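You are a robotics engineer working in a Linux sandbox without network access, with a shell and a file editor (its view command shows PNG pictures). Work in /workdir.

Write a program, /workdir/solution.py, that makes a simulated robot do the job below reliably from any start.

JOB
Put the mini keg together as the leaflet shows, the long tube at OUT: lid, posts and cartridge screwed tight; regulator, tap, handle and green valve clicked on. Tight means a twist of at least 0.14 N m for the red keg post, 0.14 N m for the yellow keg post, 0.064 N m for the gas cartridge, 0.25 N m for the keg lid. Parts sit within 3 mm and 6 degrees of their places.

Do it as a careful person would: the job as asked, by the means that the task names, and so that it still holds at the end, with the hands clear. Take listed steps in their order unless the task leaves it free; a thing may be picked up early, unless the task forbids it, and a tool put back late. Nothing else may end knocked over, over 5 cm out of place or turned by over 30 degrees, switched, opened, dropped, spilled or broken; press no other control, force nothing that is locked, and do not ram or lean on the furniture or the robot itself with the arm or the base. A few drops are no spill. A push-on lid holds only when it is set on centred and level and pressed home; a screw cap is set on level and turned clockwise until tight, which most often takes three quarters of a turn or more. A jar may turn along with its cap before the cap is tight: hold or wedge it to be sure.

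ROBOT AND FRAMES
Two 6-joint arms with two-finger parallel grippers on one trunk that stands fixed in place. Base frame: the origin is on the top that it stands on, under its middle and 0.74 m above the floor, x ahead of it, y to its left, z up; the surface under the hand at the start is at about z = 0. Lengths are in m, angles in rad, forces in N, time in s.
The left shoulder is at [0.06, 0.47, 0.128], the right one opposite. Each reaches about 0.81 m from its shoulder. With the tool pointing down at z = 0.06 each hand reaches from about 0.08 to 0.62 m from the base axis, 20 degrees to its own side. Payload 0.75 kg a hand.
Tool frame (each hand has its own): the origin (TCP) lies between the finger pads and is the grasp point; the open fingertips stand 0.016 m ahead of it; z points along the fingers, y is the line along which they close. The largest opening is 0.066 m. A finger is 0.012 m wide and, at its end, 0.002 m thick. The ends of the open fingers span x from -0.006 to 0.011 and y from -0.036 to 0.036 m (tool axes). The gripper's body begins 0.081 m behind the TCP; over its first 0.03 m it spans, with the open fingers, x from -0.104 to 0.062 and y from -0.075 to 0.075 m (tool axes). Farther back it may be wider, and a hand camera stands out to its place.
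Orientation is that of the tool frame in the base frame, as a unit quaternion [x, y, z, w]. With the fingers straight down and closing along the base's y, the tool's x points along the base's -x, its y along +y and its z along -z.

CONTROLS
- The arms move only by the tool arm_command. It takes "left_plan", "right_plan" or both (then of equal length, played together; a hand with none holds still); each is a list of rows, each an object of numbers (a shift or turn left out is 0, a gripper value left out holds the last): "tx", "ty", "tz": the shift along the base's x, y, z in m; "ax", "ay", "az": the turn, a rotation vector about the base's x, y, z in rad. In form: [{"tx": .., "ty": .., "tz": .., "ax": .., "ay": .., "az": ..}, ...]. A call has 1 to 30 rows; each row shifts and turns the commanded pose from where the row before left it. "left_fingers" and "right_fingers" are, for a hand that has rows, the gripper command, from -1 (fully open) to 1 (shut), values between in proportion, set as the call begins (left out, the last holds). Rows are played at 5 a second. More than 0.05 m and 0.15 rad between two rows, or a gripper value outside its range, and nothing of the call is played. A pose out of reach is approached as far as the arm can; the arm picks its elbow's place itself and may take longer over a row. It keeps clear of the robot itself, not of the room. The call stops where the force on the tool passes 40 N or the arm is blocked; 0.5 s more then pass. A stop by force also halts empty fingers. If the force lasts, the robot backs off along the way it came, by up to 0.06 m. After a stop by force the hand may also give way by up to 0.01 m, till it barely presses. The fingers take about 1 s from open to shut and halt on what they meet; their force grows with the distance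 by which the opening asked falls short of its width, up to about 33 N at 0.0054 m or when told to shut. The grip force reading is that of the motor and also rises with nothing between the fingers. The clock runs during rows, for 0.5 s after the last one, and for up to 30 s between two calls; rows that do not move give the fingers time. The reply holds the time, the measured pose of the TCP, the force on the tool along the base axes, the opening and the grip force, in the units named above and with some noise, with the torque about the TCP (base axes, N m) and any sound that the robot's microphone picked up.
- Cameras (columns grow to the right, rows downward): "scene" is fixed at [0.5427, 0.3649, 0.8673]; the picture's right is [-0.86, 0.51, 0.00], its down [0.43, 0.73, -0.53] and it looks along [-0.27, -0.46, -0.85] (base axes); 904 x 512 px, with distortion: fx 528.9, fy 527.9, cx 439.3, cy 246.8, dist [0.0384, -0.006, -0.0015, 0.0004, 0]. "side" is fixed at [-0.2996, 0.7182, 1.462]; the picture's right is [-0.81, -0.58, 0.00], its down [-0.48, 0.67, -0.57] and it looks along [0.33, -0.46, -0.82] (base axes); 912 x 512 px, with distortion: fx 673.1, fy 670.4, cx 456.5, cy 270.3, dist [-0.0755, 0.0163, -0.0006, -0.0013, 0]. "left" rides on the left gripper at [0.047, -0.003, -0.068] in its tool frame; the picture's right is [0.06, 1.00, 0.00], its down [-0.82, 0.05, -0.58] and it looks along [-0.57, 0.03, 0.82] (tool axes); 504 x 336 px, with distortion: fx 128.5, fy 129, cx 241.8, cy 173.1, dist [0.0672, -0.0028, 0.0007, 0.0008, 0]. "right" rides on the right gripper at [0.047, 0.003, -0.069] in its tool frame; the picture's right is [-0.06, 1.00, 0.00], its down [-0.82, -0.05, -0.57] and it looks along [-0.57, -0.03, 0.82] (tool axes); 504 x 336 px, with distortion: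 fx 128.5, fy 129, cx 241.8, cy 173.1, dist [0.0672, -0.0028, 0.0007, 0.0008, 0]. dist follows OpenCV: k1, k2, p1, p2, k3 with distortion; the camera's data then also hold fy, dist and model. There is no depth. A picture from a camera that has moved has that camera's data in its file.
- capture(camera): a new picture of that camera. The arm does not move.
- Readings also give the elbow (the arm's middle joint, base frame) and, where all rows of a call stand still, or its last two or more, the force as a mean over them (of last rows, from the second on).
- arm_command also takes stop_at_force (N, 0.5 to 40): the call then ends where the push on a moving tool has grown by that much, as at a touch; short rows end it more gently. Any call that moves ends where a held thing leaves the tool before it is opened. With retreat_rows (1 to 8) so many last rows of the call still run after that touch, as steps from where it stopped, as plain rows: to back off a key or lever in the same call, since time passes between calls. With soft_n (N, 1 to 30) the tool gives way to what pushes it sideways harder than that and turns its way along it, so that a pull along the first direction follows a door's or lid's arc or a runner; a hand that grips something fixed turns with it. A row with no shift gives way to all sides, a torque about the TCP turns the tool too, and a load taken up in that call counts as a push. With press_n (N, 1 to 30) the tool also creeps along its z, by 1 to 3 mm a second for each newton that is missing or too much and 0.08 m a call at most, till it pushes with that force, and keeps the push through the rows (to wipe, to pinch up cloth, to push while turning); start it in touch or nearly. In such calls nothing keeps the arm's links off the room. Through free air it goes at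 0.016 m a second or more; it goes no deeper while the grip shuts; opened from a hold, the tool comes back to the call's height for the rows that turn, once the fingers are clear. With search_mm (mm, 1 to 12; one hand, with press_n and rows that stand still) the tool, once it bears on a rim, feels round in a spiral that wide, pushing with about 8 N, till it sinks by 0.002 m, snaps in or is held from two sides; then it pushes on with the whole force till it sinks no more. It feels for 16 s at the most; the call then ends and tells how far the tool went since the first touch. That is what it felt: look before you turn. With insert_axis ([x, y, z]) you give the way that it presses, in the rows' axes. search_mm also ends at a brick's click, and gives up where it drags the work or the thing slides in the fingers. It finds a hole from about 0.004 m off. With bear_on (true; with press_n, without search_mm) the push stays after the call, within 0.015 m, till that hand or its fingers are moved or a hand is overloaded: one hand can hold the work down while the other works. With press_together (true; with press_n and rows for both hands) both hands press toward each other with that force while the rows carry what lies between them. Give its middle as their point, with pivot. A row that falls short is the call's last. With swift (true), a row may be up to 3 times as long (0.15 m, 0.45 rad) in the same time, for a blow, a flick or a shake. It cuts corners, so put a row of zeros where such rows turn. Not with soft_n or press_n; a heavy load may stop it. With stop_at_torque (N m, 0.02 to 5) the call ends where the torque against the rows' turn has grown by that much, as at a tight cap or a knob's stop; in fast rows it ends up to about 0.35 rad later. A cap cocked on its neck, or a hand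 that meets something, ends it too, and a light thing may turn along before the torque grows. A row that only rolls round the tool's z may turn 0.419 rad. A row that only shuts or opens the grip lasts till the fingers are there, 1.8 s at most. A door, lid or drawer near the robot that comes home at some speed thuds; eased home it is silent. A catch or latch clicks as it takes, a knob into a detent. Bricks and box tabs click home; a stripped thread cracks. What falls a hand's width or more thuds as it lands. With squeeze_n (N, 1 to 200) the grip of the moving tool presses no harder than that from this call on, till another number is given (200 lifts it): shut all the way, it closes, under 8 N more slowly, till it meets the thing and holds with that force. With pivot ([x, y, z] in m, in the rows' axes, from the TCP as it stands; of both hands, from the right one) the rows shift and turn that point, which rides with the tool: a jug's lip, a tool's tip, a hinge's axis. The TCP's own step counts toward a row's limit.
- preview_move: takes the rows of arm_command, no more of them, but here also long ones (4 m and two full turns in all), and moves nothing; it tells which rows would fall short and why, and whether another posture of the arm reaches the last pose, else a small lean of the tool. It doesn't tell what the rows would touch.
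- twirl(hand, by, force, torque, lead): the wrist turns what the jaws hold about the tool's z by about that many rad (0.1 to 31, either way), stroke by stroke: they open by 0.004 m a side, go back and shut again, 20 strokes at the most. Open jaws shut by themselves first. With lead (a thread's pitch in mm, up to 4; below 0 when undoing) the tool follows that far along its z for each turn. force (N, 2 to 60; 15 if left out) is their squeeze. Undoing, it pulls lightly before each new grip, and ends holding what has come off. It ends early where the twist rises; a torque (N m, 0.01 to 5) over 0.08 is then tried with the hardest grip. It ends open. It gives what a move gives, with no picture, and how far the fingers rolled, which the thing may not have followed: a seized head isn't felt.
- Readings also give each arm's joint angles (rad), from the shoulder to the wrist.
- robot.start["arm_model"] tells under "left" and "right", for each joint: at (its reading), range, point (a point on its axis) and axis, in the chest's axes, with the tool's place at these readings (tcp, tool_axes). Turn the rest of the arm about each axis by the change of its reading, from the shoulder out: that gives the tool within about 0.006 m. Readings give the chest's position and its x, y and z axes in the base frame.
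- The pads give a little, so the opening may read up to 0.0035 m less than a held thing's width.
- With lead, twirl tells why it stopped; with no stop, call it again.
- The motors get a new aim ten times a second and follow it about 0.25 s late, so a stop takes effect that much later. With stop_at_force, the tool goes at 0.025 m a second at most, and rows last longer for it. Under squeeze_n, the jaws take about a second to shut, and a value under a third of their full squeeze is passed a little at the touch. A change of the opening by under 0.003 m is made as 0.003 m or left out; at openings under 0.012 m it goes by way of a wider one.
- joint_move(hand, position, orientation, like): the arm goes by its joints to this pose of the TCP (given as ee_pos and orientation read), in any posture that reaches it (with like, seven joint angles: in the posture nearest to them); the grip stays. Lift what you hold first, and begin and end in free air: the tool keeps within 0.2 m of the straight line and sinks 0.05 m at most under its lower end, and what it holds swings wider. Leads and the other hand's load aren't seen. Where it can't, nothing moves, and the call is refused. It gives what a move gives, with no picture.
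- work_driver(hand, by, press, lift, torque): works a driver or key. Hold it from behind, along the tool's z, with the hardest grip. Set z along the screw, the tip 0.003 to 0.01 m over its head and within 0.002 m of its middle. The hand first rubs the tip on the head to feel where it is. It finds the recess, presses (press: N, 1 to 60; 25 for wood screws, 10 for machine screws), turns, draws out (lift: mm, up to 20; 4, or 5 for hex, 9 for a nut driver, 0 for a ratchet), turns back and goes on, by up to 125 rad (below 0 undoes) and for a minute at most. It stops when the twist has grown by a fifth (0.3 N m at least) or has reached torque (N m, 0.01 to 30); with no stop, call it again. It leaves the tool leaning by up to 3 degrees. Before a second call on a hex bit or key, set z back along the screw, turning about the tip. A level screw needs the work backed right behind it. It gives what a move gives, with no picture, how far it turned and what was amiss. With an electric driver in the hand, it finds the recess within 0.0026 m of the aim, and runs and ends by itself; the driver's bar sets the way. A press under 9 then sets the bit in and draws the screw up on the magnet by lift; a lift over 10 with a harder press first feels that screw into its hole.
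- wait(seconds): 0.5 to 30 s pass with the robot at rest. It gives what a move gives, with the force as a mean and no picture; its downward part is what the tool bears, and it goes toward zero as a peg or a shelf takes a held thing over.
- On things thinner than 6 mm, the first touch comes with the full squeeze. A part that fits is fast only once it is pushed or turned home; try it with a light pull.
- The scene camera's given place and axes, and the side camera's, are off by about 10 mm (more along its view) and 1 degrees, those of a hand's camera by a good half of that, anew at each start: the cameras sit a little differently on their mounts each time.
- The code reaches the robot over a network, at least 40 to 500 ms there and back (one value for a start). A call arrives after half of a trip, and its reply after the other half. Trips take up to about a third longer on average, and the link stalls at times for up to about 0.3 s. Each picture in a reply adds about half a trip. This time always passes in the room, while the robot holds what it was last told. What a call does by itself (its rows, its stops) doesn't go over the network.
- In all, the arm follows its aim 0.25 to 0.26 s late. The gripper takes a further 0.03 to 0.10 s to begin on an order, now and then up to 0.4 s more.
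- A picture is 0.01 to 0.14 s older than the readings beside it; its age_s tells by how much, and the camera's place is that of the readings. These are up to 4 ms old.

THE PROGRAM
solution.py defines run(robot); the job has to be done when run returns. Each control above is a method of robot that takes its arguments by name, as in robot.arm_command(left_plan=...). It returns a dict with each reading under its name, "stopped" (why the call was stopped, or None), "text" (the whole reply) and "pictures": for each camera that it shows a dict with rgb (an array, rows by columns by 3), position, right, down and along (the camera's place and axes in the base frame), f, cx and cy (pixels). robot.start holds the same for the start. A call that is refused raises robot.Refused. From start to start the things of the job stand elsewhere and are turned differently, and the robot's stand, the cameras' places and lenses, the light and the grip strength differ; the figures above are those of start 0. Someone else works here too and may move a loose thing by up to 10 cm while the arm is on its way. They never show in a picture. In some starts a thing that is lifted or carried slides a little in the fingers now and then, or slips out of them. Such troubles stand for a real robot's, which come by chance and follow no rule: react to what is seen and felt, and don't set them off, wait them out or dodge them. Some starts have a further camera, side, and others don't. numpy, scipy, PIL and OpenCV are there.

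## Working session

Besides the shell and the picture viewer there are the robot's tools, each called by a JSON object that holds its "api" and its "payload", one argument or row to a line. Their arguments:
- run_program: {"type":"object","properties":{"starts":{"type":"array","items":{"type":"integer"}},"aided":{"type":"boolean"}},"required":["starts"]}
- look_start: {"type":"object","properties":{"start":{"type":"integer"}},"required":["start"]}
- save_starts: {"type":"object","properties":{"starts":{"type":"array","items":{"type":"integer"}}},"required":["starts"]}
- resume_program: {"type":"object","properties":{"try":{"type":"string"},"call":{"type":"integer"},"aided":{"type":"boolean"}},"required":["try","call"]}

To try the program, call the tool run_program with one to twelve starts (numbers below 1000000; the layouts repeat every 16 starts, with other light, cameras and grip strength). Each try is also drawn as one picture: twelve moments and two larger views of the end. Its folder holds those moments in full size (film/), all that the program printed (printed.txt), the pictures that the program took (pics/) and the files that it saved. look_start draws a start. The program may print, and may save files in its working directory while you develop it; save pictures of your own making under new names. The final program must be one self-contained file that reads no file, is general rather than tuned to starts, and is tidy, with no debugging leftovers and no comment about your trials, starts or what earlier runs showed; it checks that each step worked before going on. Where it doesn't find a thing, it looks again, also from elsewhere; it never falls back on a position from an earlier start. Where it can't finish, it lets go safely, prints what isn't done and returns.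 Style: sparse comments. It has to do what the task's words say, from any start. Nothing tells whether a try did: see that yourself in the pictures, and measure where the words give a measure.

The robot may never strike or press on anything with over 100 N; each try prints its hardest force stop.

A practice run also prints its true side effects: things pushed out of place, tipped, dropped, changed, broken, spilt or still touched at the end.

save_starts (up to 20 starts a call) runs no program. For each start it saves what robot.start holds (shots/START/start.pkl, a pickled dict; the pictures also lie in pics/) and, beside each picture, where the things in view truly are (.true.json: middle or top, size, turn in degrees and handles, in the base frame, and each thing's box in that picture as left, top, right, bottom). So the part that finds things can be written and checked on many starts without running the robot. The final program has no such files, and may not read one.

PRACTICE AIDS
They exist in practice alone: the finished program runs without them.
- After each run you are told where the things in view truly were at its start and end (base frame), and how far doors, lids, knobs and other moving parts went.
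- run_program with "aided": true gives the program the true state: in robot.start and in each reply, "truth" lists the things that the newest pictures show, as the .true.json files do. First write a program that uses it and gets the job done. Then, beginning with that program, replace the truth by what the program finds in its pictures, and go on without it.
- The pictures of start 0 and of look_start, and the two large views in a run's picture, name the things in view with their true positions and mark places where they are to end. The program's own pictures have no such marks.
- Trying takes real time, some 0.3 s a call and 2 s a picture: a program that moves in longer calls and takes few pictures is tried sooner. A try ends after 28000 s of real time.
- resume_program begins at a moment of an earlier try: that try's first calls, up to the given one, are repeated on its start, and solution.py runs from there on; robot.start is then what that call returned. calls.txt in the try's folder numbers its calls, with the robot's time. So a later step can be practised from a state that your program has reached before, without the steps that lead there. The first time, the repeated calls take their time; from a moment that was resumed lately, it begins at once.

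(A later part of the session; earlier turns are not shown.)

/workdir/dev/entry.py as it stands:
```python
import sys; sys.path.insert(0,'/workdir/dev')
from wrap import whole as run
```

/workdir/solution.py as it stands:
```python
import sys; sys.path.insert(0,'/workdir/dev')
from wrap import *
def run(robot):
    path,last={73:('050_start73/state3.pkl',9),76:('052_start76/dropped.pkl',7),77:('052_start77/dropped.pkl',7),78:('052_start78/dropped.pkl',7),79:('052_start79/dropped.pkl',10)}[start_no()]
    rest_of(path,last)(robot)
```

```bash
cd /workdir && cat src/40_arm.py src/80_handle.py
```

```text
# ---------------------------------------------------------------- moving

SAG = np.array([0., -2.2, -2., 0., 0., 0.]) * 1e-3
FRICTION = np.array([2., 1.3, 1.4, 2., 2., 2.]) * 1e-3
STIFFNESS = np.array([100., 250., 240., 75., 130., 40.])
FINE_SHARE = np.array([2., 1.5, 2.5, 12., 12., 12.]) * 1e-3
STEERING = np.array([1., 0.01, 0.5, 1., 1., 1.])
FINE_GAIN = np.array([1., 2., 1.2, 0.9, 0.9, 0.9])
ROW_SHIFT, ROW_TURN = 0.048, 0.145
JOINT_COST = np.array([2.5, 2.5, 2., 1., 1.2, 0.8])


def usable(q, spare=0.):
    with np.errstate(invalid='ignore'):
        inside = ((q > JOINT_LOW + spare) & (q < JOINT_HIGH - spare)).all(-1)
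        return inside & (q[..., 4] < 1.94 + 0.11 * np.cos(q[..., 5]) - spare)


def effort(a, b):
    return norm((a - b) * JOINT_COST)


class Arm:
    def __init__(self, world, side):
        self.world, self.side = world, side
        start = world.reading
        model = start['arm_model'][side]
        axes = np.array(model['axis'])
        self.signs = np.array([1, 1, 1, -1, 1, -1]) if axes[0, 2] < 0 else np.ones(6)
        self.signs[0] = np.sign(axes[0, 2])
        self.shoulder = np.round(np.add(model['point'][1], start['chest position']), 3)
        self.facing = -np.sign(self.shoulder[1]) * 0.7
        self.aim = self.nominal(self.angles(model['at']))
        self.told_mount = inverse(self.aim) @ Picture(start['pictures'][side]).pose
        self.seen_mount = self.told_mount
        self.errors = np.zeros(17)
        self.trim = np.zeros((2, 6))
        self.aim_known = False
        self.load = self.grip = self.plan = None

    def read(self, name):
        return np.array(self.world.reading[f'{self.side}_{name}'])

    def angles(self, reading):
        return np.delete(reading, 2) * self.signs

    @property
    def q(self):
        """The joint angles, sharpened by the finer reading of the tool's position."""
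        q = self.angles(self.read('joint angles'))
        J = jacobian(q)[:3]
        miss = self.read('ee_pos') - self.nominal(q)[:3, 3]
        return q + J.T @ np.linalg.solve(J @ J.T + 0.02 * np.eye(3), miss)

    @property
    def aim_angles(self):
        return unchain(frame(p=-self.shoulder) @ self.aim)

    @property
    def opening(self):
        return float(self.read('opening'))

    @property
    def pose(self):
        return self.tool(self.q)

    def nominal(self, q):
        return frame(p=self.shoulder) @ chain(q)[0]

    # errors: joint offsets (6), give under the arm's weight (2), base shift (3), camera mount (6)

    def bent(self, q, errors):
        give = np.zeros(np.shape(q))
        give[..., 1:3] = weight_moments(q) * errors[6:8]
        return errors[:6] + give

    def tool(self, q, errors=None):
        errors = self.errors if errors is None else errors
        return frame(p=self.shoulder + errors[8:11]) @ chain(q + self.bent(q, errors))[0]

    def mount(self, errors=None):
        return nudged(self.seen_mount, (self.errors if errors is None else errors)[11:], TIP)

    def solve(self, T):
        true = unchain(frame(p=-self.shoulder - self.errors[8:11]) @ T)
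        return true - self.bent(true - self.errors[:6], self.errors)

    def reaches(self, q, spare=0.):
        return usable(q - self.facing * np.eye(6)[0], spare)

    def look(self):
        data = self.world.call('capture', camera=self.side)['pictures'][self.side]
        picture = Picture(data)
        picture.arm, picture.q, picture.opening = self, self.q, self.opening
        self.place_camera(picture)
        mask_fingers(picture, picture.tool, picture.opening)
        other = self.world.other(self)
        picture.hands = [(hand_hulls(other.opening), other.pose)]
        picture.loads = [(arm.load.kind.bodies, arm.pose @ arm.grip) for arm in self.world.arms if arm.load]
        return picture

    def place_camera(self, picture):
        picture.tool = self.tool(picture.q)
        picture.pose = picture.tool @ self.mount()

    def lead(self, q, sense):
        """How far the motors' aim has to run ahead of joints that move this way."""
        loads = np.r_[1, weight_moments(q), 1, 1, 1]
        trim = (self.trim[0] * (1 - sense) + self.trim[1] * (1 + sense)) / 2
        return (SAG + FRICTION * sense) * loads + np.eye(6)[1] * 2e-3 * sense + trim

    def send(self, aims, opening=None, **options):
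        """Plays tool frames as rows. Returns whether they ended at a stop that was asked for."""
        rows = []
        for T in aims:
            step = difference(self.aim, T, self.aim[:3, 3])
            count = int(max(norm(step[:3]) / ROW_SHIFT, norm(step[3:]) / ROW_TURN)) + 1
            rows += [dict(zip(('tx', 'ty', 'tz', 'ax', 'ay', 'az'), (step / count).tolist()))] * count
            self.aim = T
        if opening is not None:
            options[f'{self.side}_fingers'] = float(np.clip(1 - 2 * opening / WIDE, -1, 1))
        for first in range(0, len(rows), 30):
            stopped = self.world.call('arm_command', **{f'{self.side}_plan': rows[first:first + 30]},
                                      **options)['stopped']
            if stopped:
                self.aim, self.aim_known = self.nominal(self.q), False
                if not any(words in stopped for words in ('torque grew', 'it sank', 'as was asked')):
                    raise Trouble(stopped)
                return True
        return False

    def follow(self, path, rest=1, learn=0., force=0., play=2e-3, **options):
        """Goes through joint angles, a row each, bearing down with a force.

        learn is the share of the final miss that later moves allow for."""
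        behind, aims = self.q, []
        for q in path:
            behind = np.clip(behind, q - play, q + play)
            give = -force * jacobian(q, TIP)[2] / STIFFNESS if force else 0
            sense = np.clip((q - behind + give) / play, -1, 1)
            aims.append(q + give + self.lead(q, sense))
        stopped = self.send(self.nominal(np.array(aims + aims[-1:] * rest)), **options)
        short = np.clip(path[-1] - self.q, -0.012, 0.012)
        self.trim += learn * short * np.array([(sense < -0.9) + 0.5 * (sense > 0.9),
                                               (sense > 0.9) + 0.5 * (sense < -0.9)])
        return stopped

    def line(self, start, goal, step=0.01, step_turn=0.08):
        """Tool frames along the straight way, without its start."""
        way = difference(start, goal, start[:3, 3])
        count = int(max(norm(way[:3]) / step, norm(way[3:]) / step_turn)) + 1
        return np.array([nudged(start, way * (k + 1) / count, start[:3, 3]) for k in range(count)])

    def slide(self, goal, step=0.008, within=0.013, **options):
        path = self.solve(self.line(self.pose, goal, step))
        if not self.reaches(path, -0.1).all():
            raise Trouble('out of reach')
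        self.follow(np.vstack([path[:-1], (path[-2:].mean(0) + path[-1]) / 2, path[-1]]), 2, **options)
        if norm((self.pose - goal)[:3, 3]) > 0.004: note('SHORT', (self.pose - goal)[:3, 3] * 1e3, within * 1e3)
        if norm((self.pose - goal)[:3, 3]) > within:
            raise BadGrip('something holds the hand up')

    def within_reach(self, T):
        """The frame T, if need be with the hand tipped toward the shoulder about the fingertips."""
        tip = carry(T, TIP)
        axis = unit(np.cross(tip - self.shoulder, UP))
        tipped = [nudged(T, np.r_[0, 0, 0, axis * angle * DEG], tip) for angle in (0, 2, -2, 5, -5, 10, -10, 20)]
        return next((T for T in tipped if self.reaches(self.solve(T), -0.05)), T)

    def withdraw(self, distance):
        self.slide(self.within_reach(self.pose @ shift(z=-distance)))

    def fix_aim(self):
        """Makes the pose that the robot holds known again. The hand has to be in free air."""
        q = self.q
        T = self.nominal(q + self.lead(q, 0))
        v = rotvec(T[:3, :3])
        quaternion = np.r_[unit(v) * np.sin(norm(v) / 2), np.cos(norm(v) / 2)]
        try:
            self.world.call('joint_move', hand=self.side, position=T[:3, 3].tolist(),
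                            orientation=quaternion.tolist(), like=self.read('joint angles').tolist())
        except Trouble:
            return
        self.aim, self.aim_known = T, True

    def travel(self, goal, rest=1, opening=None):
        """Goes to joint angles on a way that clears everything known, slowly where it is close."""
        if not self.aim_known and self.room(self.q) > 0.025:
            self.fix_aim()
        stops, path = self.route(self.q, goal, max(opening or 0, self.opening)), []
        for a, b in zip(stops, stops[1:]):
            q = np.linspace(a, b, int(effort(a, b) / 0.1) + 3)
            T = self.tool(q)
            steps = np.array([difference(A, B, A[:3, 3]) for A, B in zip(T, T[1:])])
            pace = np.clip(self.room(q[1:]) + 0.002, 0.01, 0.03 if self.load else 0.044)
            rows = np.r_[0, np.cumsum(np.maximum((norm(steps[:, :3]) + 0.06 * norm(steps[:, 3:])) / pace,
                                                 norm(steps[:, 3:]) / 0.135))]
            times = np.r_[np.linspace(0, rows[-1], int(rows[-1]) + 2)[1:-1], max(rows[-1] - 0.2, 0), rows[-1]]
            path += list(a + (b - a) * np.interp(times, rows, np.linspace(0, 1, len(q)))[:, None])
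        self.trim *= 0.5
        self.follow(path, rest, opening=opening)
        if rest and np.abs(self.q - goal).max() > 0.018:
            self.aim_known = False

    def route(self, start, goal, opening):
        """The shortest clear way over raised and random stops, checked lazily."""
        ends, dice = np.array([start, goal]), self.world.dice
        at_ends = self.room(ends, opening) - 2.5 * MM
        T = self.tool(ends)
        backed = [shift(z=up) @ T @ shift(z=-back) for up in (0, 0.03, 0.08, 0.15) for back in (0, 0.05)]
        nodes = self.solve(np.vstack(backed[1:]))
        for margin, count in ((0.025, 0), (0.025, 40), (0.02, 150), (0.012, 150), (0.005, 300)):

            def spare(q):
                need = np.minimum((at_ends + 1.6 * margin * effort(q[:, None], ends)).min(1), margin)
                return self.room(q, opening) - need

            def clear(a, b):
                return spare(np.linspace(a, b, int(effort(a, b) / 0.05) + 3)).min() >= 0

            if not count and clear(start, goal):
                return ends
            mixed = start + (goal - start) * np.clip(dice.uniform(-0.5, 1.5, (count, 1)), 0, 1)
            noise = (dice.normal(size=(count, 6)) - np.eye(6)[1]) * dice.uniform(0.03, 0.45, (count, 1))
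            tried = np.vstack([nodes, mixed + noise])
            tried = tried[self.reaches(tried)]
            stops = shortest_way(np.vstack([ends, tried[spare(tried) > 0]]), clear) if len(tried) else None
            if stops is not None:
                return stops
        raise Trouble('no clear way')

    def balls(self, q, opening=None):
        """Centres and radii of balls that cover the hand, the load and the links."""
        hand = hand_balls(self.opening if opening is None else opening)
        _, elbow, wrist = chain(q + self.bent(q, self.errors))
        links = [wrist + (elbow - wrist) * k / 6 for k in range(1, 7)] + [elbow * 0.8, elbow * 0.6]
        centres = [carry(self.tool(q), hand[:, :3]), np.stack(links, -2) + self.shoulder]
        return np.concatenate(centres, -2), np.r_[hand[:, 3], np.full(len(links), 0.04)]

    def room(self, q, opening=None, ignore=()):
        """The least distance from the arm, and from what it holds, to anything else."""
        centres, radii = self.balls(q, opening)
        if self.load:
            skin = carry(self.tool(q) @ self.grip, self.load.kind.skin)
            centres, radii = np.concatenate([centres, skin], -2), np.r_[radii, np.zeros(skin.shape[-2])]
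        return self.world.room(centres, radii, self, (self.load, *ignore))

    def correction(self, miss, point, weight, share=FINE_SHARE):
        """The change of the motors' aim that makes up for a small miss, mostly with the light wrist joints."""
        J = jacobian(self.q, point) * weight[:, None]
        return FINE_GAIN * np.linalg.solve(J.T @ J + np.diag(1 / share ** 2), J.T @ (weight * miss))

    def settle(self, goal, point, within=0.5 * MM, height=1 * MM, tries=5):
        """Brings a point of the tool to where goal puts it."""
        weight = 2.5 / np.array([within, within, height, 0.02, 0.02, 0.04])
        for _ in range(tries):
            miss = difference(self.pose, goal, carry(self.pose, point))
            if norm(miss[:2]) < within and (np.abs(miss * weight) < 2.5).all():
                break
            self.send([self.nominal(self.aim_angles + self.correction(miss, point, weight))] * 2)

    def dip(self, point, height, force=None):
        """Takes a point of the tool to a height by the shoulder alone, which keeps it over its spot.

        With a force it pushes no harder than that; else the way has to be free."""
        for _ in range(8):
            q, aim = self.q, self.aim_angles
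            lever = -jacobian(q, point)[2, 1]
            way = (carry(self.pose, point)[2] - height) / lever
            sense = np.sign(way)
            edge = q[1] + self.lead(q, sense)[1]
            most = max(force * lever / STIFFNESS[1], 0.01) if force else np.inf
            if abs(way) * lever < 0.8 * MM or force and (way < 0 or aim[1] - edge > 0.85 * most):
                break
            share = min(way + sense * max(sense * (aim[1] - edge), 0), most)
            self.send(self.nominal(aim + np.eye(6)[1] * (edge + share * np.c_[[0.5, 1, 1]] - aim[1])))
            if not force and sense * (self.q[1] - q[1]) > 0.002:
                self.trim[int(sense > 0), 1] += 0.8 * (self.aim_angles - self.q - self.lead(q, sense))[1]
        return carry(self.pose, point)[2]

    def touch(self, point, spot):
        """Lets a point of the tool down through a spot in small steps; whether it met something there.

        A touch shows in how far the shoulder lags behind its aim, taken as a force at the point."""
        q, aim = self.q, self.aim_angles
        lever, edge = -jacobian(q, point)[2, 1], self.lead(q, 1)[1]
        aim[1], lags = q[1] + edge + MM / lever, [0.8]
        weight, share = 2.5 / np.array([0.4 * MM, 0.4 * MM, 1.5 * MM, 0.02, 0.02, 0.04]), FINE_SHARE * STEERING
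        log = []  # dev
        for count in itertools.count():
            miss = (spot - carry(self.pose, point)) * [1, 1, 0]
            steer = count < 24 and count % 3 < 2 and norm(miss) > 0.6 * MM and carry(self.pose, point)[2] > spot[2] - MM
            if steer:
                aim += 0.7 * self.correction(np.r_[miss, 0, 0, 0], point, weight, share)
            else:
                aim[1] += 1.1 * MM / lever
            self.send([self.nominal(aim)])
            lag, above = (aim[1] - self.q[1] - edge) * STIFFNESS[1] / lever, carry(self.pose, point)[2] - spot[2]
            log.append(f'{"s" * int(steer)}{above * 1e3:.1f}/{lag:.1f}/{norm((spot - carry(self.pose, point))[:2]) * 1e3:.1f}')  # dev
            if above > 2 * MM:
                lags.append(lag)
            if above < -3 * MM or lag > (9 if above > 2 * MM else np.mean(lags) + 3):
                note('touch', ' '.join(log), above >= -3 * MM)
                return above >= -3 * MM

    def set_fingers(self, opening, squeeze=200.):
        self.send([self.aim], opening, squeeze_n=squeeze)

    def press(self, q, point, force):
        """Has a point of the tool, which is held up at q, press down with a force."""
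        give = -force * jacobian(q, point)[2] / STIFFNESS
        self.send([self.nominal(q + give + self.lead(q, np.clip(give / 0.002, -1, 1)))] * 3)

    def feel_in(self, force):
        """Feels round for a hole and presses into it. Where none is found, a stop ends the push."""
        if not self.send([self.aim] * 3, press_n=force, search_mm=3, insert_axis=[0, 0, -1]):
            self.send([shift(z=-0.01) @ self.aim], stop_at_force=2)

    def relax(self):
        self.follow([self.q])


def shortest_way(nodes, clear):
    """From nodes[0] to nodes[1] over links that pass clear()."""
    cost = effort(nodes[:, None], nodes) + 0.5
    checked = set()
    for _ in range(150):
        total, came = cost[0].copy(), np.zeros(len(nodes), int)
        for _ in range(4):
            via = total[:, None] + cost
            better = via.min(0) < total
            came, total = np.where(better, via.argmin(0), came), np.minimum(total, via.min(0))
        if not np.isfinite(total[1]):
            return None
        way = [1]
        while way[0]:
            way.insert(0, came[way[0]])
        for a, b in zip(way, way[1:]):
            if (a, b) not in checked and not clear(nodes[a], nodes[b]):
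                cost[a, b] = cost[b, a] = np.inf
                break
            checked.add((a, b))
        else:
            return nodes[way]
    return None


class World:
    """The robot and everything that it knows of."""

    def __init__(self, robot):
        self.robot, self.reading = robot, robot.start
        self.dice, self.snaps, self.tried = np.random.default_rng(0), 0, []
        self.arms = [Arm(self, side) for side in ('right', 'left')]
        fixtures = [drum(50, 0, 60), drum(32, 0, 1000), box((690, -900, 0), (900, 900, 900)),
                    box((-300, -900, 0), (900, -640, 900))]
        for arm in self.arms:
            foot = frame(p=arm.shoulder * [1, 1, 0])
            fixtures += [drum(112, 0, 22, foot), drum(65, 0, 150, foot)]
        self.things = [obstacle('stand and walls', *fixtures)]

    def call(self, control, **arguments):
        try:
            reply = getattr(self.robot, control)(**arguments)
        except self.robot.Refused as refusal:
            raise Trouble(f'{control} was refused: {refusal}') from None
        if 'clock' in reply:
            self.reading = reply
        self.snaps += 'snap' in str(reply.get('heard'))
        if reply.get('heard'): note('HEARD', reply['heard'])
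        return reply

    def other(self, arm):
        return self.arms[arm is self.arms[0]]

    def room(self, centres, radii, arm, ignore=()):
        least = np.minimum(centres[..., 2] - radii, 0.1)
        flat = centres.reshape(-1, 3)
        low, high = flat.min(0), flat.max(0)
        for thing in self.things:
            for solid in thing.kind.solids if thing not in ignore else ():
                middle = carry(thing.pose, solid.place[:3, 3])
                if norm(middle - np.clip(middle, low, high)) < norm(solid.half) + 0.08:
                    least = np.minimum(least, solid.distance(centres, thing.pose) - radii)
        others, sizes = self.other(arm).balls(self.other(arm).q)
        for centre, size in zip(others[::4], sizes[::4]):
            if self.other(arm) not in ignore and norm(centre - np.clip(centre, low, high)) < 0.2:
                least = np.minimum(least, norm(centres - centre) - radii - size - 0.04)
        return least.min(-1)
# ---------------------------------------------------------------- handling parts

HELD_DOUBT = np.array([1.1 * MM, 0.3 * MM, 1.1 * MM, 0.015, 0.02, 0.05])
SLID_DOUBT = np.array([4 * MM, 0.3 * MM, 4 * MM, 0.015, 0.15, 0.05])
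# Small and shiny parts are easily mistaken, so a slide of theirs has to fit that much better.
SLIDE_PROOF = {POPPET: 1.7, SHORT_TUBE: 1.35, LONG_TUBE: 1.4, VALVE: 1.3, GASKET: 1.3}


class Hands(Scene):
    """Takes parts up and sets them down."""

    def sight_load(self, pictures):
        """Checks how the part lies in the fingers of the hand that took the last picture."""
        arm, tool, both = pictures[-1].arm, pictures[-1].tool, len(pictures) > 1
        kind, plan = arm.load.kind, arm.plan
        T, about = tool @ plan.grip, carry(plan.grip, plan.point)
        edges = edges_of(kind, blockers_of(self.near(T[:3, 3], [arm.load], 0.03)))
        axes = T[:3, :3] @ plan.axes
        doubt = np.sqrt(HELD_DOUBT * SLID_DOUBT) if both else HELD_DOUBT
        fit = Fit(pictures, edges, T, plan.point, doubt, (2.5, 2, 1.5), axes, (0.1 * MM, 0.001))
        x, z, tilt = grid(span(9, 1.5) * MM, span(9, 1.5) * MM, span(24, 3) * DEG).T
        moves = tool @ shift(x, 0, z) @ frame(turn(Y, tilt), about) @ frame(p=-about) @ inverse(tool)
        slid = max((Fit(pictures, edges, T, plan.point, SLID_DOUBT, (2, 1.5, 1.5), axes, start=start)
                    for start in (tool @ arm.grip, *likeliest(pictures, edges, T, moves))), key=lambda fit: fit.score)
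        note('load', len(pictures), fit.score, difference(plan.grip, inverse(tool) @ fit.pose, about) * 1e3,
             'slid', slid.score, difference(plan.grip, inverse(tool) @ slid.pose, about) * 1e3, arm.opening * 1e3)
        if slid.score > max(fit.score, 0.1) * SLIDE_PROOF.get(kind, 1.1) * (1 if both else 1.1):
            fit = slid
            note('SLID')
        arm.grip, plan.seen = inverse(tool) @ fit.pose, fit.score
        return fit

    def recheck(self, part, pictures):
        before = part.pose  # dev
        score, edges = refit(part, pictures, blockers_of(self.near(part.middle, [part], 0.05)))
        if part not in self.seated:
            sunk = grounded(self.world, part)[0][2, 3] - part.pose[2, 3]
            part.pose = shift(z=max(sunk - 3.5 * MM, 0)) @ part.pose
        note('fit', score, edges, difference(before, part.pose, part.middle) * 1e3)
        shown('pick', pictures[-1], (part.kind, part.pose))
        if score < POSSIBLE and edges < CRISP:
            raise Trouble(f'the {part.kind.name} is not where it was')

    def close_in(self, part, plan):
        """Brings the open fingers round a part, looking at it on the way."""
        arm, pictures = plan.arm, []
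        blockers = blockers_of(self.near(part.middle, [part], 0.05))

        def look():
            pictures.append(arm.look())
            self.recheck(part, pictures)
            return part.pose @ plan.tool

        goal = part.pose @ plan.tool
        aside = arm.solve(goal @ frame(p=ring(0.04, 8, -0.05)[2:7]))
        aside = aside[arm.reaches(aside, 0.02)]
        eyes = (arm.tool(aside) @ arm.mount())[:, :3, 3]
        free = [not hidden(eye, part.middle + ring(0.008, 4), blockers).any() for eye in eyes]
        aside = aside[free][arm.room(aside[free]) > 0.012] if any(free) else []
        if len(aside):
            arm.travel(aside[effort(aside, arm.q).argmin()], 2, plan.opening)
            goal = look()
        arm.travel(arm.solve(arm.within_reach(goal @ shift(z=-BACK_OFF))), 2, plan.opening)
        arm.slide(look() @ shift(z=-0.01))
        goal = look()
        arm.settle(goal @ shift(z=-0.01), TIP, 0.7 * MM, 2 * MM, 2)
        arm.slide(goal)
        arm.settle(goal, TIP, 0.7 * MM, 1 * MM, 2)

    def grip(self, part, plan, squeeze):
        arm = plan.arm
        arm.set_fingers(0, squeeze)
        note('shut', arm.opening * 1e3, plan.width * 1e3, arm.read('grasp_force'))
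        if not -5.5 * MM < arm.opening - plan.width < 2.5 * MM:
            raise Trouble(f'the fingers missed the {part.kind.name}')
        grip = inverse(arm.pose) @ part.pose
        plan.grip = shift(y=-carry(grip, plan.point)[1]) @ grip
        plan.held, part.taken_from = arm.opening, part.pose
        arm.load, arm.grip, arm.plan = part, plan.grip, plan

    def pick(self, part, plan):
        arm = plan.arm
        park(self.world.other(arm))
        pose, rise = grounded(self.world, part)
        plan.opening = min(plan.width + play_at(arm, part, pose[None] @ plan.tool, np.array([plan.width]), rise)[1], WIDE)
        self.world.tried.append(pose @ plan.tool)
        self.close_in(part, plan)
        self.grip(part, plan, part.kind.squeeze)
        arm.slide(arm.within_reach(shift(z=rise + 0.01) @ arm.pose))
        picture = arm.look()  # dev
        shown('held', picture, (part.kind, self.sight_load([picture]).pose))  # dev: self.sight_load([arm.look()])

    def let_go(self, arm):
        part = arm.load
        part.pose = arm.pose @ arm.grip
        arm.load = None
        arm.set_fingers(arm.plan.width + (PLAY if part.kind in TUBES else RELEASE))
        arm.withdraw(BACK_OFF)

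    def put_down(self, arm, pose):
        arm.travel(arm.solve(arm.within_reach(shift(z=0.025) @ pose @ inverse(arm.grip))), 2)
        self.sight_load([arm.look()])
        low = carry(pose, arm.load.kind.skin)[:, 2].min()
        arm.slide(arm.within_reach(shift(z=-low) @ pose @ inverse(arm.grip)), step=0.005)
        self.let_go(arm)

    def set_aside(self, arm):
        part, plan = arm.load, arm.plan
        poses = np.array(table_poses(self.world, part, part.taken_from))
        costs = access_cost(arm, poses @ inverse(arm.grip), np.full(len(poses), plan.width), PLAY,
                            [UP * 0.025], [part])
        self.put_down(arm, poses[costs.argmin()] if np.isfinite(costs.min()) else part.taken_from)

    def free_hand(self, arm, rise=0.02):
        """After a mishap: notes whether the hand has lost its part, and backs it away from things."""
        arm.relax()
        part = arm.load
        if part and arm.opening < 2.5 * MM:
            part.pose, arm.load = arm.pose @ arm.grip, None
            over_keg = norm((part.middle - self.keg.middle)[:2]) < 0.09 and part.middle[2] > DECK * MM / 2
            part.pose = shift(z=over_keg * DECK * MM + 0.01 - part.middle[2]) @ part.pose
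        if arm.load:
            arm.slide(arm.within_reach(shift(z=rise) @ arm.pose))
        elif arm.room(arm.q) < 0.02:
            arm.set_fingers(min(arm.opening + PLAY, WIDE))
            arm.withdraw(BACK_OFF)

    def choose(self, part, places, yaw_cost):
        """The best grasp that also serves at the seat; the part is moved first where that helps."""
        arms, kind = self.world.arms, part.kind
        for moves_left in (2, 1, 0):
            picks = {arm: pick_costs(arm, part) for arm in arms}
            plan = cheapest(best_transfer(arm, kind, picks[arm], places[arm], yaw_cost) for arm in arms)
            note('====', kind.name, plan.arm.side, 'cost', plan.cost, 'lean', plan.lean / DEG, 'depth', plan.depth * 1e3,
                 'at', plan.point * 1e3, 'yaw', plan.yaw / DEG)
            if plan.cost < 7 or not moves_left:
                break
            cost, first, pose = way_round(self.world, part, picks, places, yaw_cost)
            if not cost + 2 < plan.cost:
                break
            note('relay', cost, first.cost, first.arm.side, first.lean / DEG, pose[:3, 3] * 1e3)
            self.pick(part, first)
            self.put_down(first.arm, pose)
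        if not np.isfinite(plan.cost):
            raise Trouble(f'no way to take the {kind.name}')
        return plan
```

```bash
cd /workdir && cp dev/entry.py solution.py && cat dev/brief.py dev/final.py dev/log.sh && nproc && free -g
```

```text
"""brief.py RUN: one line per step (cost, pecks, sits), plus troubles"""
import re,sys,glob
for f in sorted(glob.glob('/workdir/runs/'+sys.argv[1]+'*/log.txt')):
    out=[]; cur=''; extra=False
    for l in open(f):
        w=l.split()
        if len(w)<2: continue
        if '====' in l:
            m=re.search(r'==== (.*) (left|right) cost (\S+) lean (\S+)',l); cur+=f' {m[1].split()[-1][:4] if m[1].split()[-1] not in ("tube","post") else m[1][:3]} {m[2][0]}{float(m[3]):.1f}'
        elif w[1]=='relay': cur+=' >'
        elif w[1]=='try': cur+=' '+('+' if w[-1]=='True' else '-')+re.search(r'to \[\S+ \S+ (\S+)\]',l)[1]
        elif w[1]=='SLID': cur+=f' S{float(w[2]):.0f}'
        elif w[1]=='EXTRA': extra=True
        elif w[1]=='sits': cur+=(' x' if extra else ' s')+re.search(r' (-?\d\.\d\d) ',l)[1]; extra=False
        elif w[1]=='stroke' and w[-1]=='True': cur+=' T'+','.join(x.split('/')[0] for x in w[2:-4][-3:])+'@'+w[-2]
        elif w[1]=='TROUBLE': cur+=f' !!{w[0]}:'+' '.join(w[2:])[:60]+'!!'
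        elif w[1]=='SEARCH': cur+=f' SEARCH({w[-1]})'
        elif w[1]=='SAVED': out.append(cur+f' #{w[0]}'); cur=''
        elif 'Error' in l or l.strip().startswith('File'): cur+=' '+l.strip()[:150]
    print(f[14:-8],'|'.join(out+[cur]))
"""last known truth of each part in the keg's frame (aided runs)"""
import sys; sys.path.insert(0,'/workdir/dev')
from lib import *
for run in sorted(glob.glob('/workdir/runs/'+sys.argv[1]+'*')):
    f=open(run+'/tape.pkl','rb'); seen={}; keg=None; vt=[]
    while True:
        try: c,k,r=pickle.load(f)
        except Exception: break
        if c!='capture' or not r.get('truth'): continue
        keg=next((t for t in r['truth'] if t['name']=='mini keg'),keg)
        for t in r['truth']:
            if t['name'] in NAMES and keg and t['centre'][2]>0.06:
                rel=turn(Z,-keg['yaw']*DEG)@(np.array(t['centre'])-[*keg['centre'][:2],0])
                seen[t['name']+('+' if 'poppet' in t['name'] and rel[0]>0 else '')]=(np.round(rel*1e3).astype(int).tolist(),t['tilt'],round((t['yaw']-keg['yaw']+180)%360-180))
    print(run[14:],'; '.join(f'{n.split()[-1] if "poppet" not in n else n[-7:]} {p} t{t:.0f}'+(f' y{y}' if n in('gas regulator','tap coupler') else '') for n,(p,t,y) in seen.items()))
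#!/bin/bash
cat /workdir/runs/$1*/log.txt | sed 's/keg \[[^]]*\] -[0-9.]* 0 *$//; s/\.0\b//g; s/\.00\b//g' | cut -c1-${2:-600}
2
               total        used        free      shared  buff/cache   available
Mem:               3           0           3           0           0           3
Swap:              0           0           0
```

{"api": "run_program", "payload": {
  "starts": [80,81,82,83,84,85],
  "aided": true
}}

```text
start 80: the program ran to its end; ended at 2131 s after 1261 calls; force stops 0; side effects: none; picture: runs/062_start80/film.png
truly, at the start (base frame, m): mini keg middle [0.326, -0.062, 0.063], turned -90.0 degrees; short dip tube middle [0.519, 0.19, 0.018], turned -118.0 degrees; long dip tube middle [0.419, 0.212, 0.057], turned -100.0 degrees; poppet valve middle [0.361, 0.274, 0.013], turned -21.0 degrees; poppet valve middle [0.138, 0.19, 0.013], turned 131.0 degrees; lid gasket middle [0.328, -0.399, 0.003], turned 13.0 degrees; keg lid middle [0.258, -0.274, 0.007], turned 99.0 degrees; relief valve middle [0.459, -0.069, 0.009], turned 28.0 degrees; red keg post middle [0.312, 0.104, 0.013], turned -96.0 degrees; yellow keg post middle [0.283, -0.195, 0.013], turned 162.0 degrees; gas regulator middle [0.173, 0.004, 0.014], turned 138.0 degrees; tap coupler middle [0.175, -0.092, 0.01], turned -13.0 degrees; tap handle middle [0.356, -0.291, 0.011], turned -148.0 degrees; gas cartridge middle [0.253, 0.101, 0.036], turned -80.0 degrees; cartridge block middle [0.253, 0.101, 0.015], turned -80.0 degrees; tube block middle [0.41, 0.159, 0.011], turned -100.0 degrees
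truly, at the end (base frame, m): mini keg middle [0.325, -0.062, 0.063], turned -90.0 degrees; short dip tube middle [0.325, -0.004, 0.108], turned -90.0 degrees; long dip tube middle [0.325, -0.12, 0.073], turned -44.0 degrees; poppet valve middle [0.326, -0.12, 0.132], turned 103.0 degrees; lid gasket middle [0.325, -0.063, 0.115], turned -93.0 degrees; keg lid middle [0.325, -0.062, 0.125], turned 109.0 degrees; relief valve middle [0.326, -0.062, 0.136], turned -28.0 degrees; red keg post middle [0.325, -0.004, 0.129], turned 68.0 degrees; yellow keg post middle [0.326, -0.12, 0.129], turned -125.0 degrees; gas regulator middle [0.322, -0.004, 0.152], turned -88.0 degrees; tap coupler middle [0.308, -0.12, 0.149], turned -90.0 degrees; tap handle middle [0.326, -0.12, 0.183], turned -45.0 degrees; gas cartridge middle [0.325, -0.004, 0.191], turned -72.0 degrees; white lead middle [0.329, 0.384, 0.003]; white plug middle [0.309, 0.481, 0.006], turned -180.0 degrees; white plug middle [0.349, 0.481, 0.006], turned -180.0 degrees
  [stop] 320 arm_command stopped in row 4 (right hand): the torque grew by the amount asked; the commanded pose is now the measured one
  [stop] 397 arm_command stopped in row 1 (right hand): the force on the tool changed by as much as was asked; the commanded pose now lies on the row's line, as far along as the tool got

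start 81: the program ran to its end; ended at 2358 s after 1241 calls; force stops 0; side effects: none; picture: runs/062_start81/film.png
truly, at the start (base frame, m): mini keg middle [0.416, -0.153, 0.063], turned -97.0 degrees; short dip tube middle [0.435, 0.191, 0.018], turned 60.0 degrees; long dip tube middle [0.455, 0.121, 0.057], turned -88.0 degrees; poppet valve middle [0.391, 0.016, 0.013], turned 36.0 degrees; poppet valve middle [0.236, -0.015, 0.013], turned -91.0 degrees; lid gasket middle [0.25, -0.453, 0.003], turned 3.0 degrees; keg lid middle [0.427, -0.377, 0.007], turned -68.0 degrees; relief valve middle [0.236, -0.357, 0.009], turned 27.0 degrees; red keg post middle [0.332, 0.032, 0.013], turned -79.0 degrees; yellow keg post middle [0.264, -0.262, 0.013], turned 52.0 degrees; gas regulator middle [0.144, -0.169, 0.014], turned 154.0 degrees; tap coupler middle [0.487, -0.52, 0.01], turned 20.0 degrees; tap handle middle [0.268, -0.125, 0.011], turned -136.0 degrees; gas cartridge middle [0.325, 0.113, 0.036], turned -60.0 degrees; pear brew jar middle [0.482, 0.482, 0.061], turned -90.0 degrees; berry brew jar middle [0.482, 0.6, 0.061], turned -90.0 degrees
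truly, at the end (base frame, m): mini keg middle [0.416, -0.152, 0.063], turned -97.0 degrees; short dip tube middle [0.423, -0.095, 0.108], turned 133.0 degrees; long dip tube middle [0.409, -0.209, 0.073], turned 17.0 degrees; poppet valve middle [0.424, -0.095, 0.132], turned 90.0 degrees; poppet valve middle [0.409, -0.209, 0.132], turned -114.0 degrees; lid gasket middle [0.417, -0.152, 0.115], turned -142.0 degrees; keg lid middle [0.416, -0.152, 0.125], turned -36.0 degrees; relief valve middle [0.416, -0.152, 0.137], turned -83.0 degrees; red keg post middle [0.424, -0.094, 0.129], turned 16.0 degrees; yellow keg post middle [0.409, -0.209, 0.129], turned -25.0 degrees; gas regulator middle [0.42, -0.094, 0.152], turned -98.0 degrees; tap coupler middle [0.392, -0.209, 0.149], turned -93.0 degrees; tap handle middle [0.409, -0.209, 0.183], turned -55.0 degrees; gas cartridge middle [0.424, -0.094, 0.191], turned -79.0 degrees; pear brew jar middle [0.482, 0.482, 0.061], turned -90.0 degrees; white plug middle [0.359, 0.381, 0.006], turned -180.0 degrees
  [stop] 322 arm_command stopped in row 6 (right hand): the torque grew by the amount asked; the commanded pose is now the measured one
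  [stop] 378 arm_command stopped in row 3 (right hand): it sank and bears again, or is held from two sides; the commanded pose is now the measured one

start 82: the program ran to its end; ended at 80 s after 34 calls; force stops 0; side effects: none; picture: runs/062_start82/film.png
truly, at the start (base frame, m): mini keg middle [0.327, -0.052, 0.063], turned -87.0 degrees; short dip tube middle [0.402, 0.2, 0.022], turned -95.0 degrees; long dip tube middle [0.405, 0.236, 0.057], turned -95.0 degrees; poppet valve middle [0.484, 0.227, 0.013], turned -59.0 degrees; poppet valve middle [0.417, 0.299, 0.013], turned -62.0 degrees; lid gasket middle [0.131, -0.066, 0.003], turned 152.0 degrees; keg lid middle [0.212, -0.377, 0.007], turned 72.0 degrees; relief valve middle [0.165, -0.061, 0.01], turned 6.0 degrees; red keg post middle [0.314, 0.124, 0.013], turned -9.0 degrees; yellow keg post middle [0.219, -0.297, 0.013], turned -42.0 degrees; gas regulator middle [0.286, 0.196, 0.014], turned 42.0 degrees; tap coupler middle [0.448, -0.326, 0.01], turned 19.0 degrees; tap handle middle [0.181, -0.199, 0.011], turned -108.0 degrees; gas cartridge middle [0.11, 0.173, 0.009], turned 35.0 degrees; pear brew jar middle [0.432, 0.582, 0.061], turned -90.0 degrees; white plug middle [0.309, 0.481, 0.006], turned -180.0 degrees
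truly, at the end (base frame, m): mini keg middle [0.327, -0.052, 0.063], turned -87.0 degrees; short dip tube middle [0.402, 0.2, 0.022], turned -95.0 degrees; long dip tube middle [0.405, 0.236, 0.057], turned -95.0 degrees; poppet valve middle [0.484, 0.227, 0.013], turned -59.0 degrees; poppet valve middle [0.417, 0.299, 0.013], turned -62.0 degrees; lid gasket middle [0.131, -0.066, 0.003], turned 152.0 degrees; keg lid middle [0.212, -0.377, 0.007], turned 72.0 degrees; relief valve middle [0.165, -0.061, 0.01], turned 6.0 degrees; red keg post middle [0.314, 0.124, 0.013], turned -9.0 degrees; yellow keg post middle [0.219, -0.297, 0.013], turned -42.0 degrees; gas regulator middle [0.286, 0.196, 0.014], turned 42.0 degrees; tap coupler middle [0.448, -0.326, 0.01], turned 19.0 degrees; tap handle middle [0.181, -0.199, 0.011], turned -108.0 degrees; gas cartridge middle [0.11, 0.173, 0.009], turned 35.0 degrees; white plug middle [0.309, 0.481, 0.006], turned -180.0 degrees; white lead middle [0.329, 0.384, 0.003]
Stopped: the keg was not found.
Not done: gasket, lid, green valve, short tube, long tube, poppet, poppet, red post, yellow post, regulator, tap, cartridge, handle

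start 83: the program ran to its end; ended at 2093 s after 1328 calls; force stops 1, the hardest at 40 N; side effects: none; picture: runs/062_start83/film.png
truly, at the start (base frame, m): mini keg middle [0.317, -0.113, 0.063], turned -94.0 degrees; short dip tube middle [0.28, 0.11, 0.018], turned 163.0 degrees; long dip tube middle [0.432, 0.136, 0.057], turned -103.0 degrees; poppet valve middle [0.466, -0.128, 0.013], turned -83.0 degrees; poppet valve middle [0.186, -0.099, 0.013], turned 108.0 degrees; lid gasket middle [0.206, -0.301, 0.003], turned 92.0 degrees; keg lid middle [0.16, -0.206, 0.007], turned 101.0 degrees; relief valve middle [0.457, -0.027, 0.009], turned 93.0 degrees; red keg post middle [0.226, 0.022, 0.013], turned -103.0 degrees; yellow keg post middle [0.226, -0.238, 0.017], turned -84.0 degrees; gas regulator middle [0.308, 0.17, 0.014], turned 111.0 degrees; tap coupler middle [0.384, -0.427, 0.01], turned 64.0 degrees; tap handle middle [0.307, -0.278, 0.011], turned -15.0 degrees; gas cartridge middle [0.13, 0.068, 0.009], turned -84.0 degrees; pear brew jar middle [0.432, 0.532, 0.061], turned -90.0 degrees; red plug middle [0.381, 0.431, 0.007], turned -180.0 degrees
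truly, at the end (base frame, m): mini keg middle [0.317, -0.113, 0.063], turned -94.0 degrees; short dip tube middle [0.32, -0.055, 0.108], turned -68.0 degrees; long dip tube middle [0.313, -0.171, 0.073], turned 7.0 degrees; lid gasket middle [0.317, -0.113, 0.115], turned 105.0 degrees; keg lid middle [0.317, -0.113, 0.125], turned -38.0 degrees; relief valve middle [0.317, -0.113, 0.136], turned 114.0 degrees; red keg post middle [0.32, -0.055, 0.129], turned 144.0 degrees; yellow keg post middle [0.313, -0.171, 0.129], turned 130.0 degrees; gas regulator middle [0.317, -0.055, 0.152], turned -94.0 degrees; tap coupler middle [0.296, -0.168, 0.149], turned -100.0 degrees; tap handle middle [0.313, -0.171, 0.183], turned -123.0 degrees; gas cartridge middle [0.32, -0.055, 0.191], turned 147.0 degrees; pear brew jar middle [0.432, 0.532, 0.061], turned -90.0 degrees; white plug middle [0.309, 0.431, 0.006], turned -180.0 degrees; white plug middle [0.349, 0.431, 0.006], turned -180.0 degrees; red plug middle [0.381, 0.431, 0.007], turned -180.0 degrees
  [stop] 317 arm_command stopped in row 5 (right hand): the torque grew by the amount asked; the commanded pose is now the measured one
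  [stop] 320 arm_command stopped in row 6 (right hand): the torque grew by the amount asked; the commanded pose is now the measured one
  [stop] 375 arm_command stopped in row 3 (left hand): it sank and bears again, or is held from two sides; the commanded pose is now the measured one
  [stop] 886 arm_command stopped in row 1 (right hand): the force on the tool passed its limit at 40 N (the readings are from after the stop); the commanded pose is now the measured one

start 84: the program ran to its end; ended at 2098 s after 1232 calls; force stops 0; side effects: none; picture: runs/062_start84/film.png
truly, at the start (base frame, m): mini keg middle [0.275, -0.119, 0.063], turned -89.0 degrees; short dip tube middle [0.265, 0.059, 0.018], turned 92.0 degrees; long dip tube middle [0.422, 0.062, 0.057], turned -95.0 degrees; poppet valve middle [0.348, 0.068, 0.013], turned 28.0 degrees; poppet valve middle [0.355, -0.274, 0.013], turned 34.0 degrees; lid gasket middle [0.419, -0.117, 0.003], turned -6.0 degrees; keg lid middle [0.276, -0.36, 0.007], turned 94.0 degrees; relief valve middle [0.471, -0.145, 0.009], turned -13.0 degrees; red keg post middle [0.287, 0.012, 0.017], turned -78.0 degrees; yellow keg post middle [0.129, -0.141, 0.013], turned -153.0 degrees; gas regulator middle [0.537, 0.115, 0.014], turned -112.0 degrees; tap coupler middle [0.173, -0.357, 0.01], turned -161.0 degrees; tap handle middle [0.296, -0.453, 0.011], turned 177.0 degrees; gas cartridge middle [0.128, -0.037, 0.009], turned 179.0 degrees; pear brew jar middle [0.432, 0.532, 0.061], turned -90.0 degrees; red plug middle [0.381, 0.431, 0.007], turned -180.0 degrees
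truly, at the end (base frame, m): mini keg middle [0.276, -0.12, 0.063], turned -89.0 degrees; short dip tube middle [0.275, -0.062, 0.108], turned 81.0 degrees; long dip tube middle [0.276, -0.177, 0.073], turned -84.0 degrees; poppet valve middle [0.275, -0.062, 0.132], turned 16.0 degrees; poppet valve middle [0.277, -0.177, 0.132], turned 50.0 degrees; lid gasket middle [0.275, -0.12, 0.115], turned 46.0 degrees; keg lid middle [0.276, -0.12, 0.125], turned -97.0 degrees; relief valve middle [0.276, -0.12, 0.137], turned 129.0 degrees; red keg post middle [0.275, -0.062, 0.129], turned -54.0 degrees; yellow keg post middle [0.276, -0.178, 0.129], turned -17.0 degrees; gas regulator middle [0.271, -0.062, 0.152], turned -86.0 degrees; tap coupler middle [0.259, -0.176, 0.149], turned -95.0 degrees; tap handle middle [0.276, -0.178, 0.183], turned -119.0 degrees; gas cartridge middle [0.275, -0.062, 0.191], turned -38.0 degrees; pear brew jar middle [0.432, 0.532, 0.061], turned -90.0 degrees; white plug middle [0.309, 0.431, 0.006], turned 180.0 degrees
  [stop] 371 arm_command stopped in row 3 (right hand): it sank and bears again, or is held from two sides; the commanded pose is now the measured one

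start 85: the program ran to its end; ended at 2066 s after 1259 calls; force stops 0; side effects: keg tap is still touched; picture: runs/062_start85/film.png
truly, at the start (base frame, m): mini keg middle [0.29, -0.089, 0.063], turned -89.0 degrees; short dip tube middle [0.46, 0.174, 0.018], turned 94.0 degrees; long dip tube middle [0.398, 0.198, 0.057], turned -93.0 degrees; poppet valve middle [0.149, 0.125, 0.013], turned 27.0 degrees; poppet valve middle [0.471, 0.05, 0.013], turned -68.0 degrees; lid gasket middle [0.108, -0.062, 0.003], turned 71.0 degrees; keg lid middle [0.359, -0.278, 0.007], turned -23.0 degrees; relief valve middle [0.33, -0.394, 0.009], turned 99.0 degrees; red keg post middle [0.308, 0.065, 0.013], turned -126.0 degrees; yellow keg post middle [0.139, -0.176, 0.013], turned -102.0 degrees; gas regulator middle [0.228, 0.071, 0.014], turned -121.0 degrees; tap coupler middle [0.182, -0.318, 0.01], turned -8.0 degrees; tap handle middle [0.443, -0.097, 0.011], turned -3.0 degrees; gas cartridge middle [0.153, 0.051, 0.036], turned -123.0 degrees; pear brew jar middle [0.432, 0.582, 0.061], turned -90.0 degrees; red plug middle [0.381, 0.481, 0.007], turned -180.0 degrees
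truly, at the end (base frame, m): mini keg middle [0.29, -0.09, 0.063], turned -90.0 degrees; short dip tube middle [0.289, -0.032, 0.108], turned 127.0 degrees; long dip tube middle [0.29, -0.148, 0.073], turned -48.0 degrees; poppet valve middle [0.289, -0.032, 0.132], turned 28.0 degrees; poppet valve middle [0.29, -0.148, 0.132], turned -52.0 degrees; lid gasket middle [0.29, -0.09, 0.115], turned 175.0 degrees; keg lid middle [0.29, -0.09, 0.125], turned -14.0 degrees; relief valve middle [0.29, -0.09, 0.136], turned 155.0 degrees; red keg post middle [0.289, -0.032, 0.129], turned 164.0 degrees; yellow keg post middle [0.29, -0.148, 0.129], turned -25.0 degrees; gas regulator middle [0.286, -0.032, 0.152], turned -91.0 degrees; tap coupler middle [0.39, -0.325, 0.289], turned -134.0 degrees; tap handle middle [0.443, -0.097, 0.011], turned -3.0 degrees; gas cartridge middle [0.153, 0.051, 0.036], turned -123.0 degrees; white plug middle [0.349, 0.481, 0.006], turned -180.0 degrees; white lead middle [0.329, 0.384, 0.003]
  [stop] 308 arm_command stopped in row 6 (right hand): the torque grew by the amount asked; the commanded pose is now the measured one
  [stop] 339 arm_command stopped in row 3 (right hand): it sank and bears again, or is held from two sides; the commanded pose is now the measured one
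Stopped: something holds the hand up.
Not done: tap, cartridge, handle
The right hand could not be cleared: something holds the hand up
```

```bash
cd /workdir && python dev/brief.py 062 | cut -c1-1500
```

```text
Traceback (most recent call last):
  File "/workdir/dev/brief.py", line 12, in <module>
    elif w[1]=='SLID': cur+=f' S{float(w[2]):.0f}'
                                       ~^^^
IndexError: list index out of range
```

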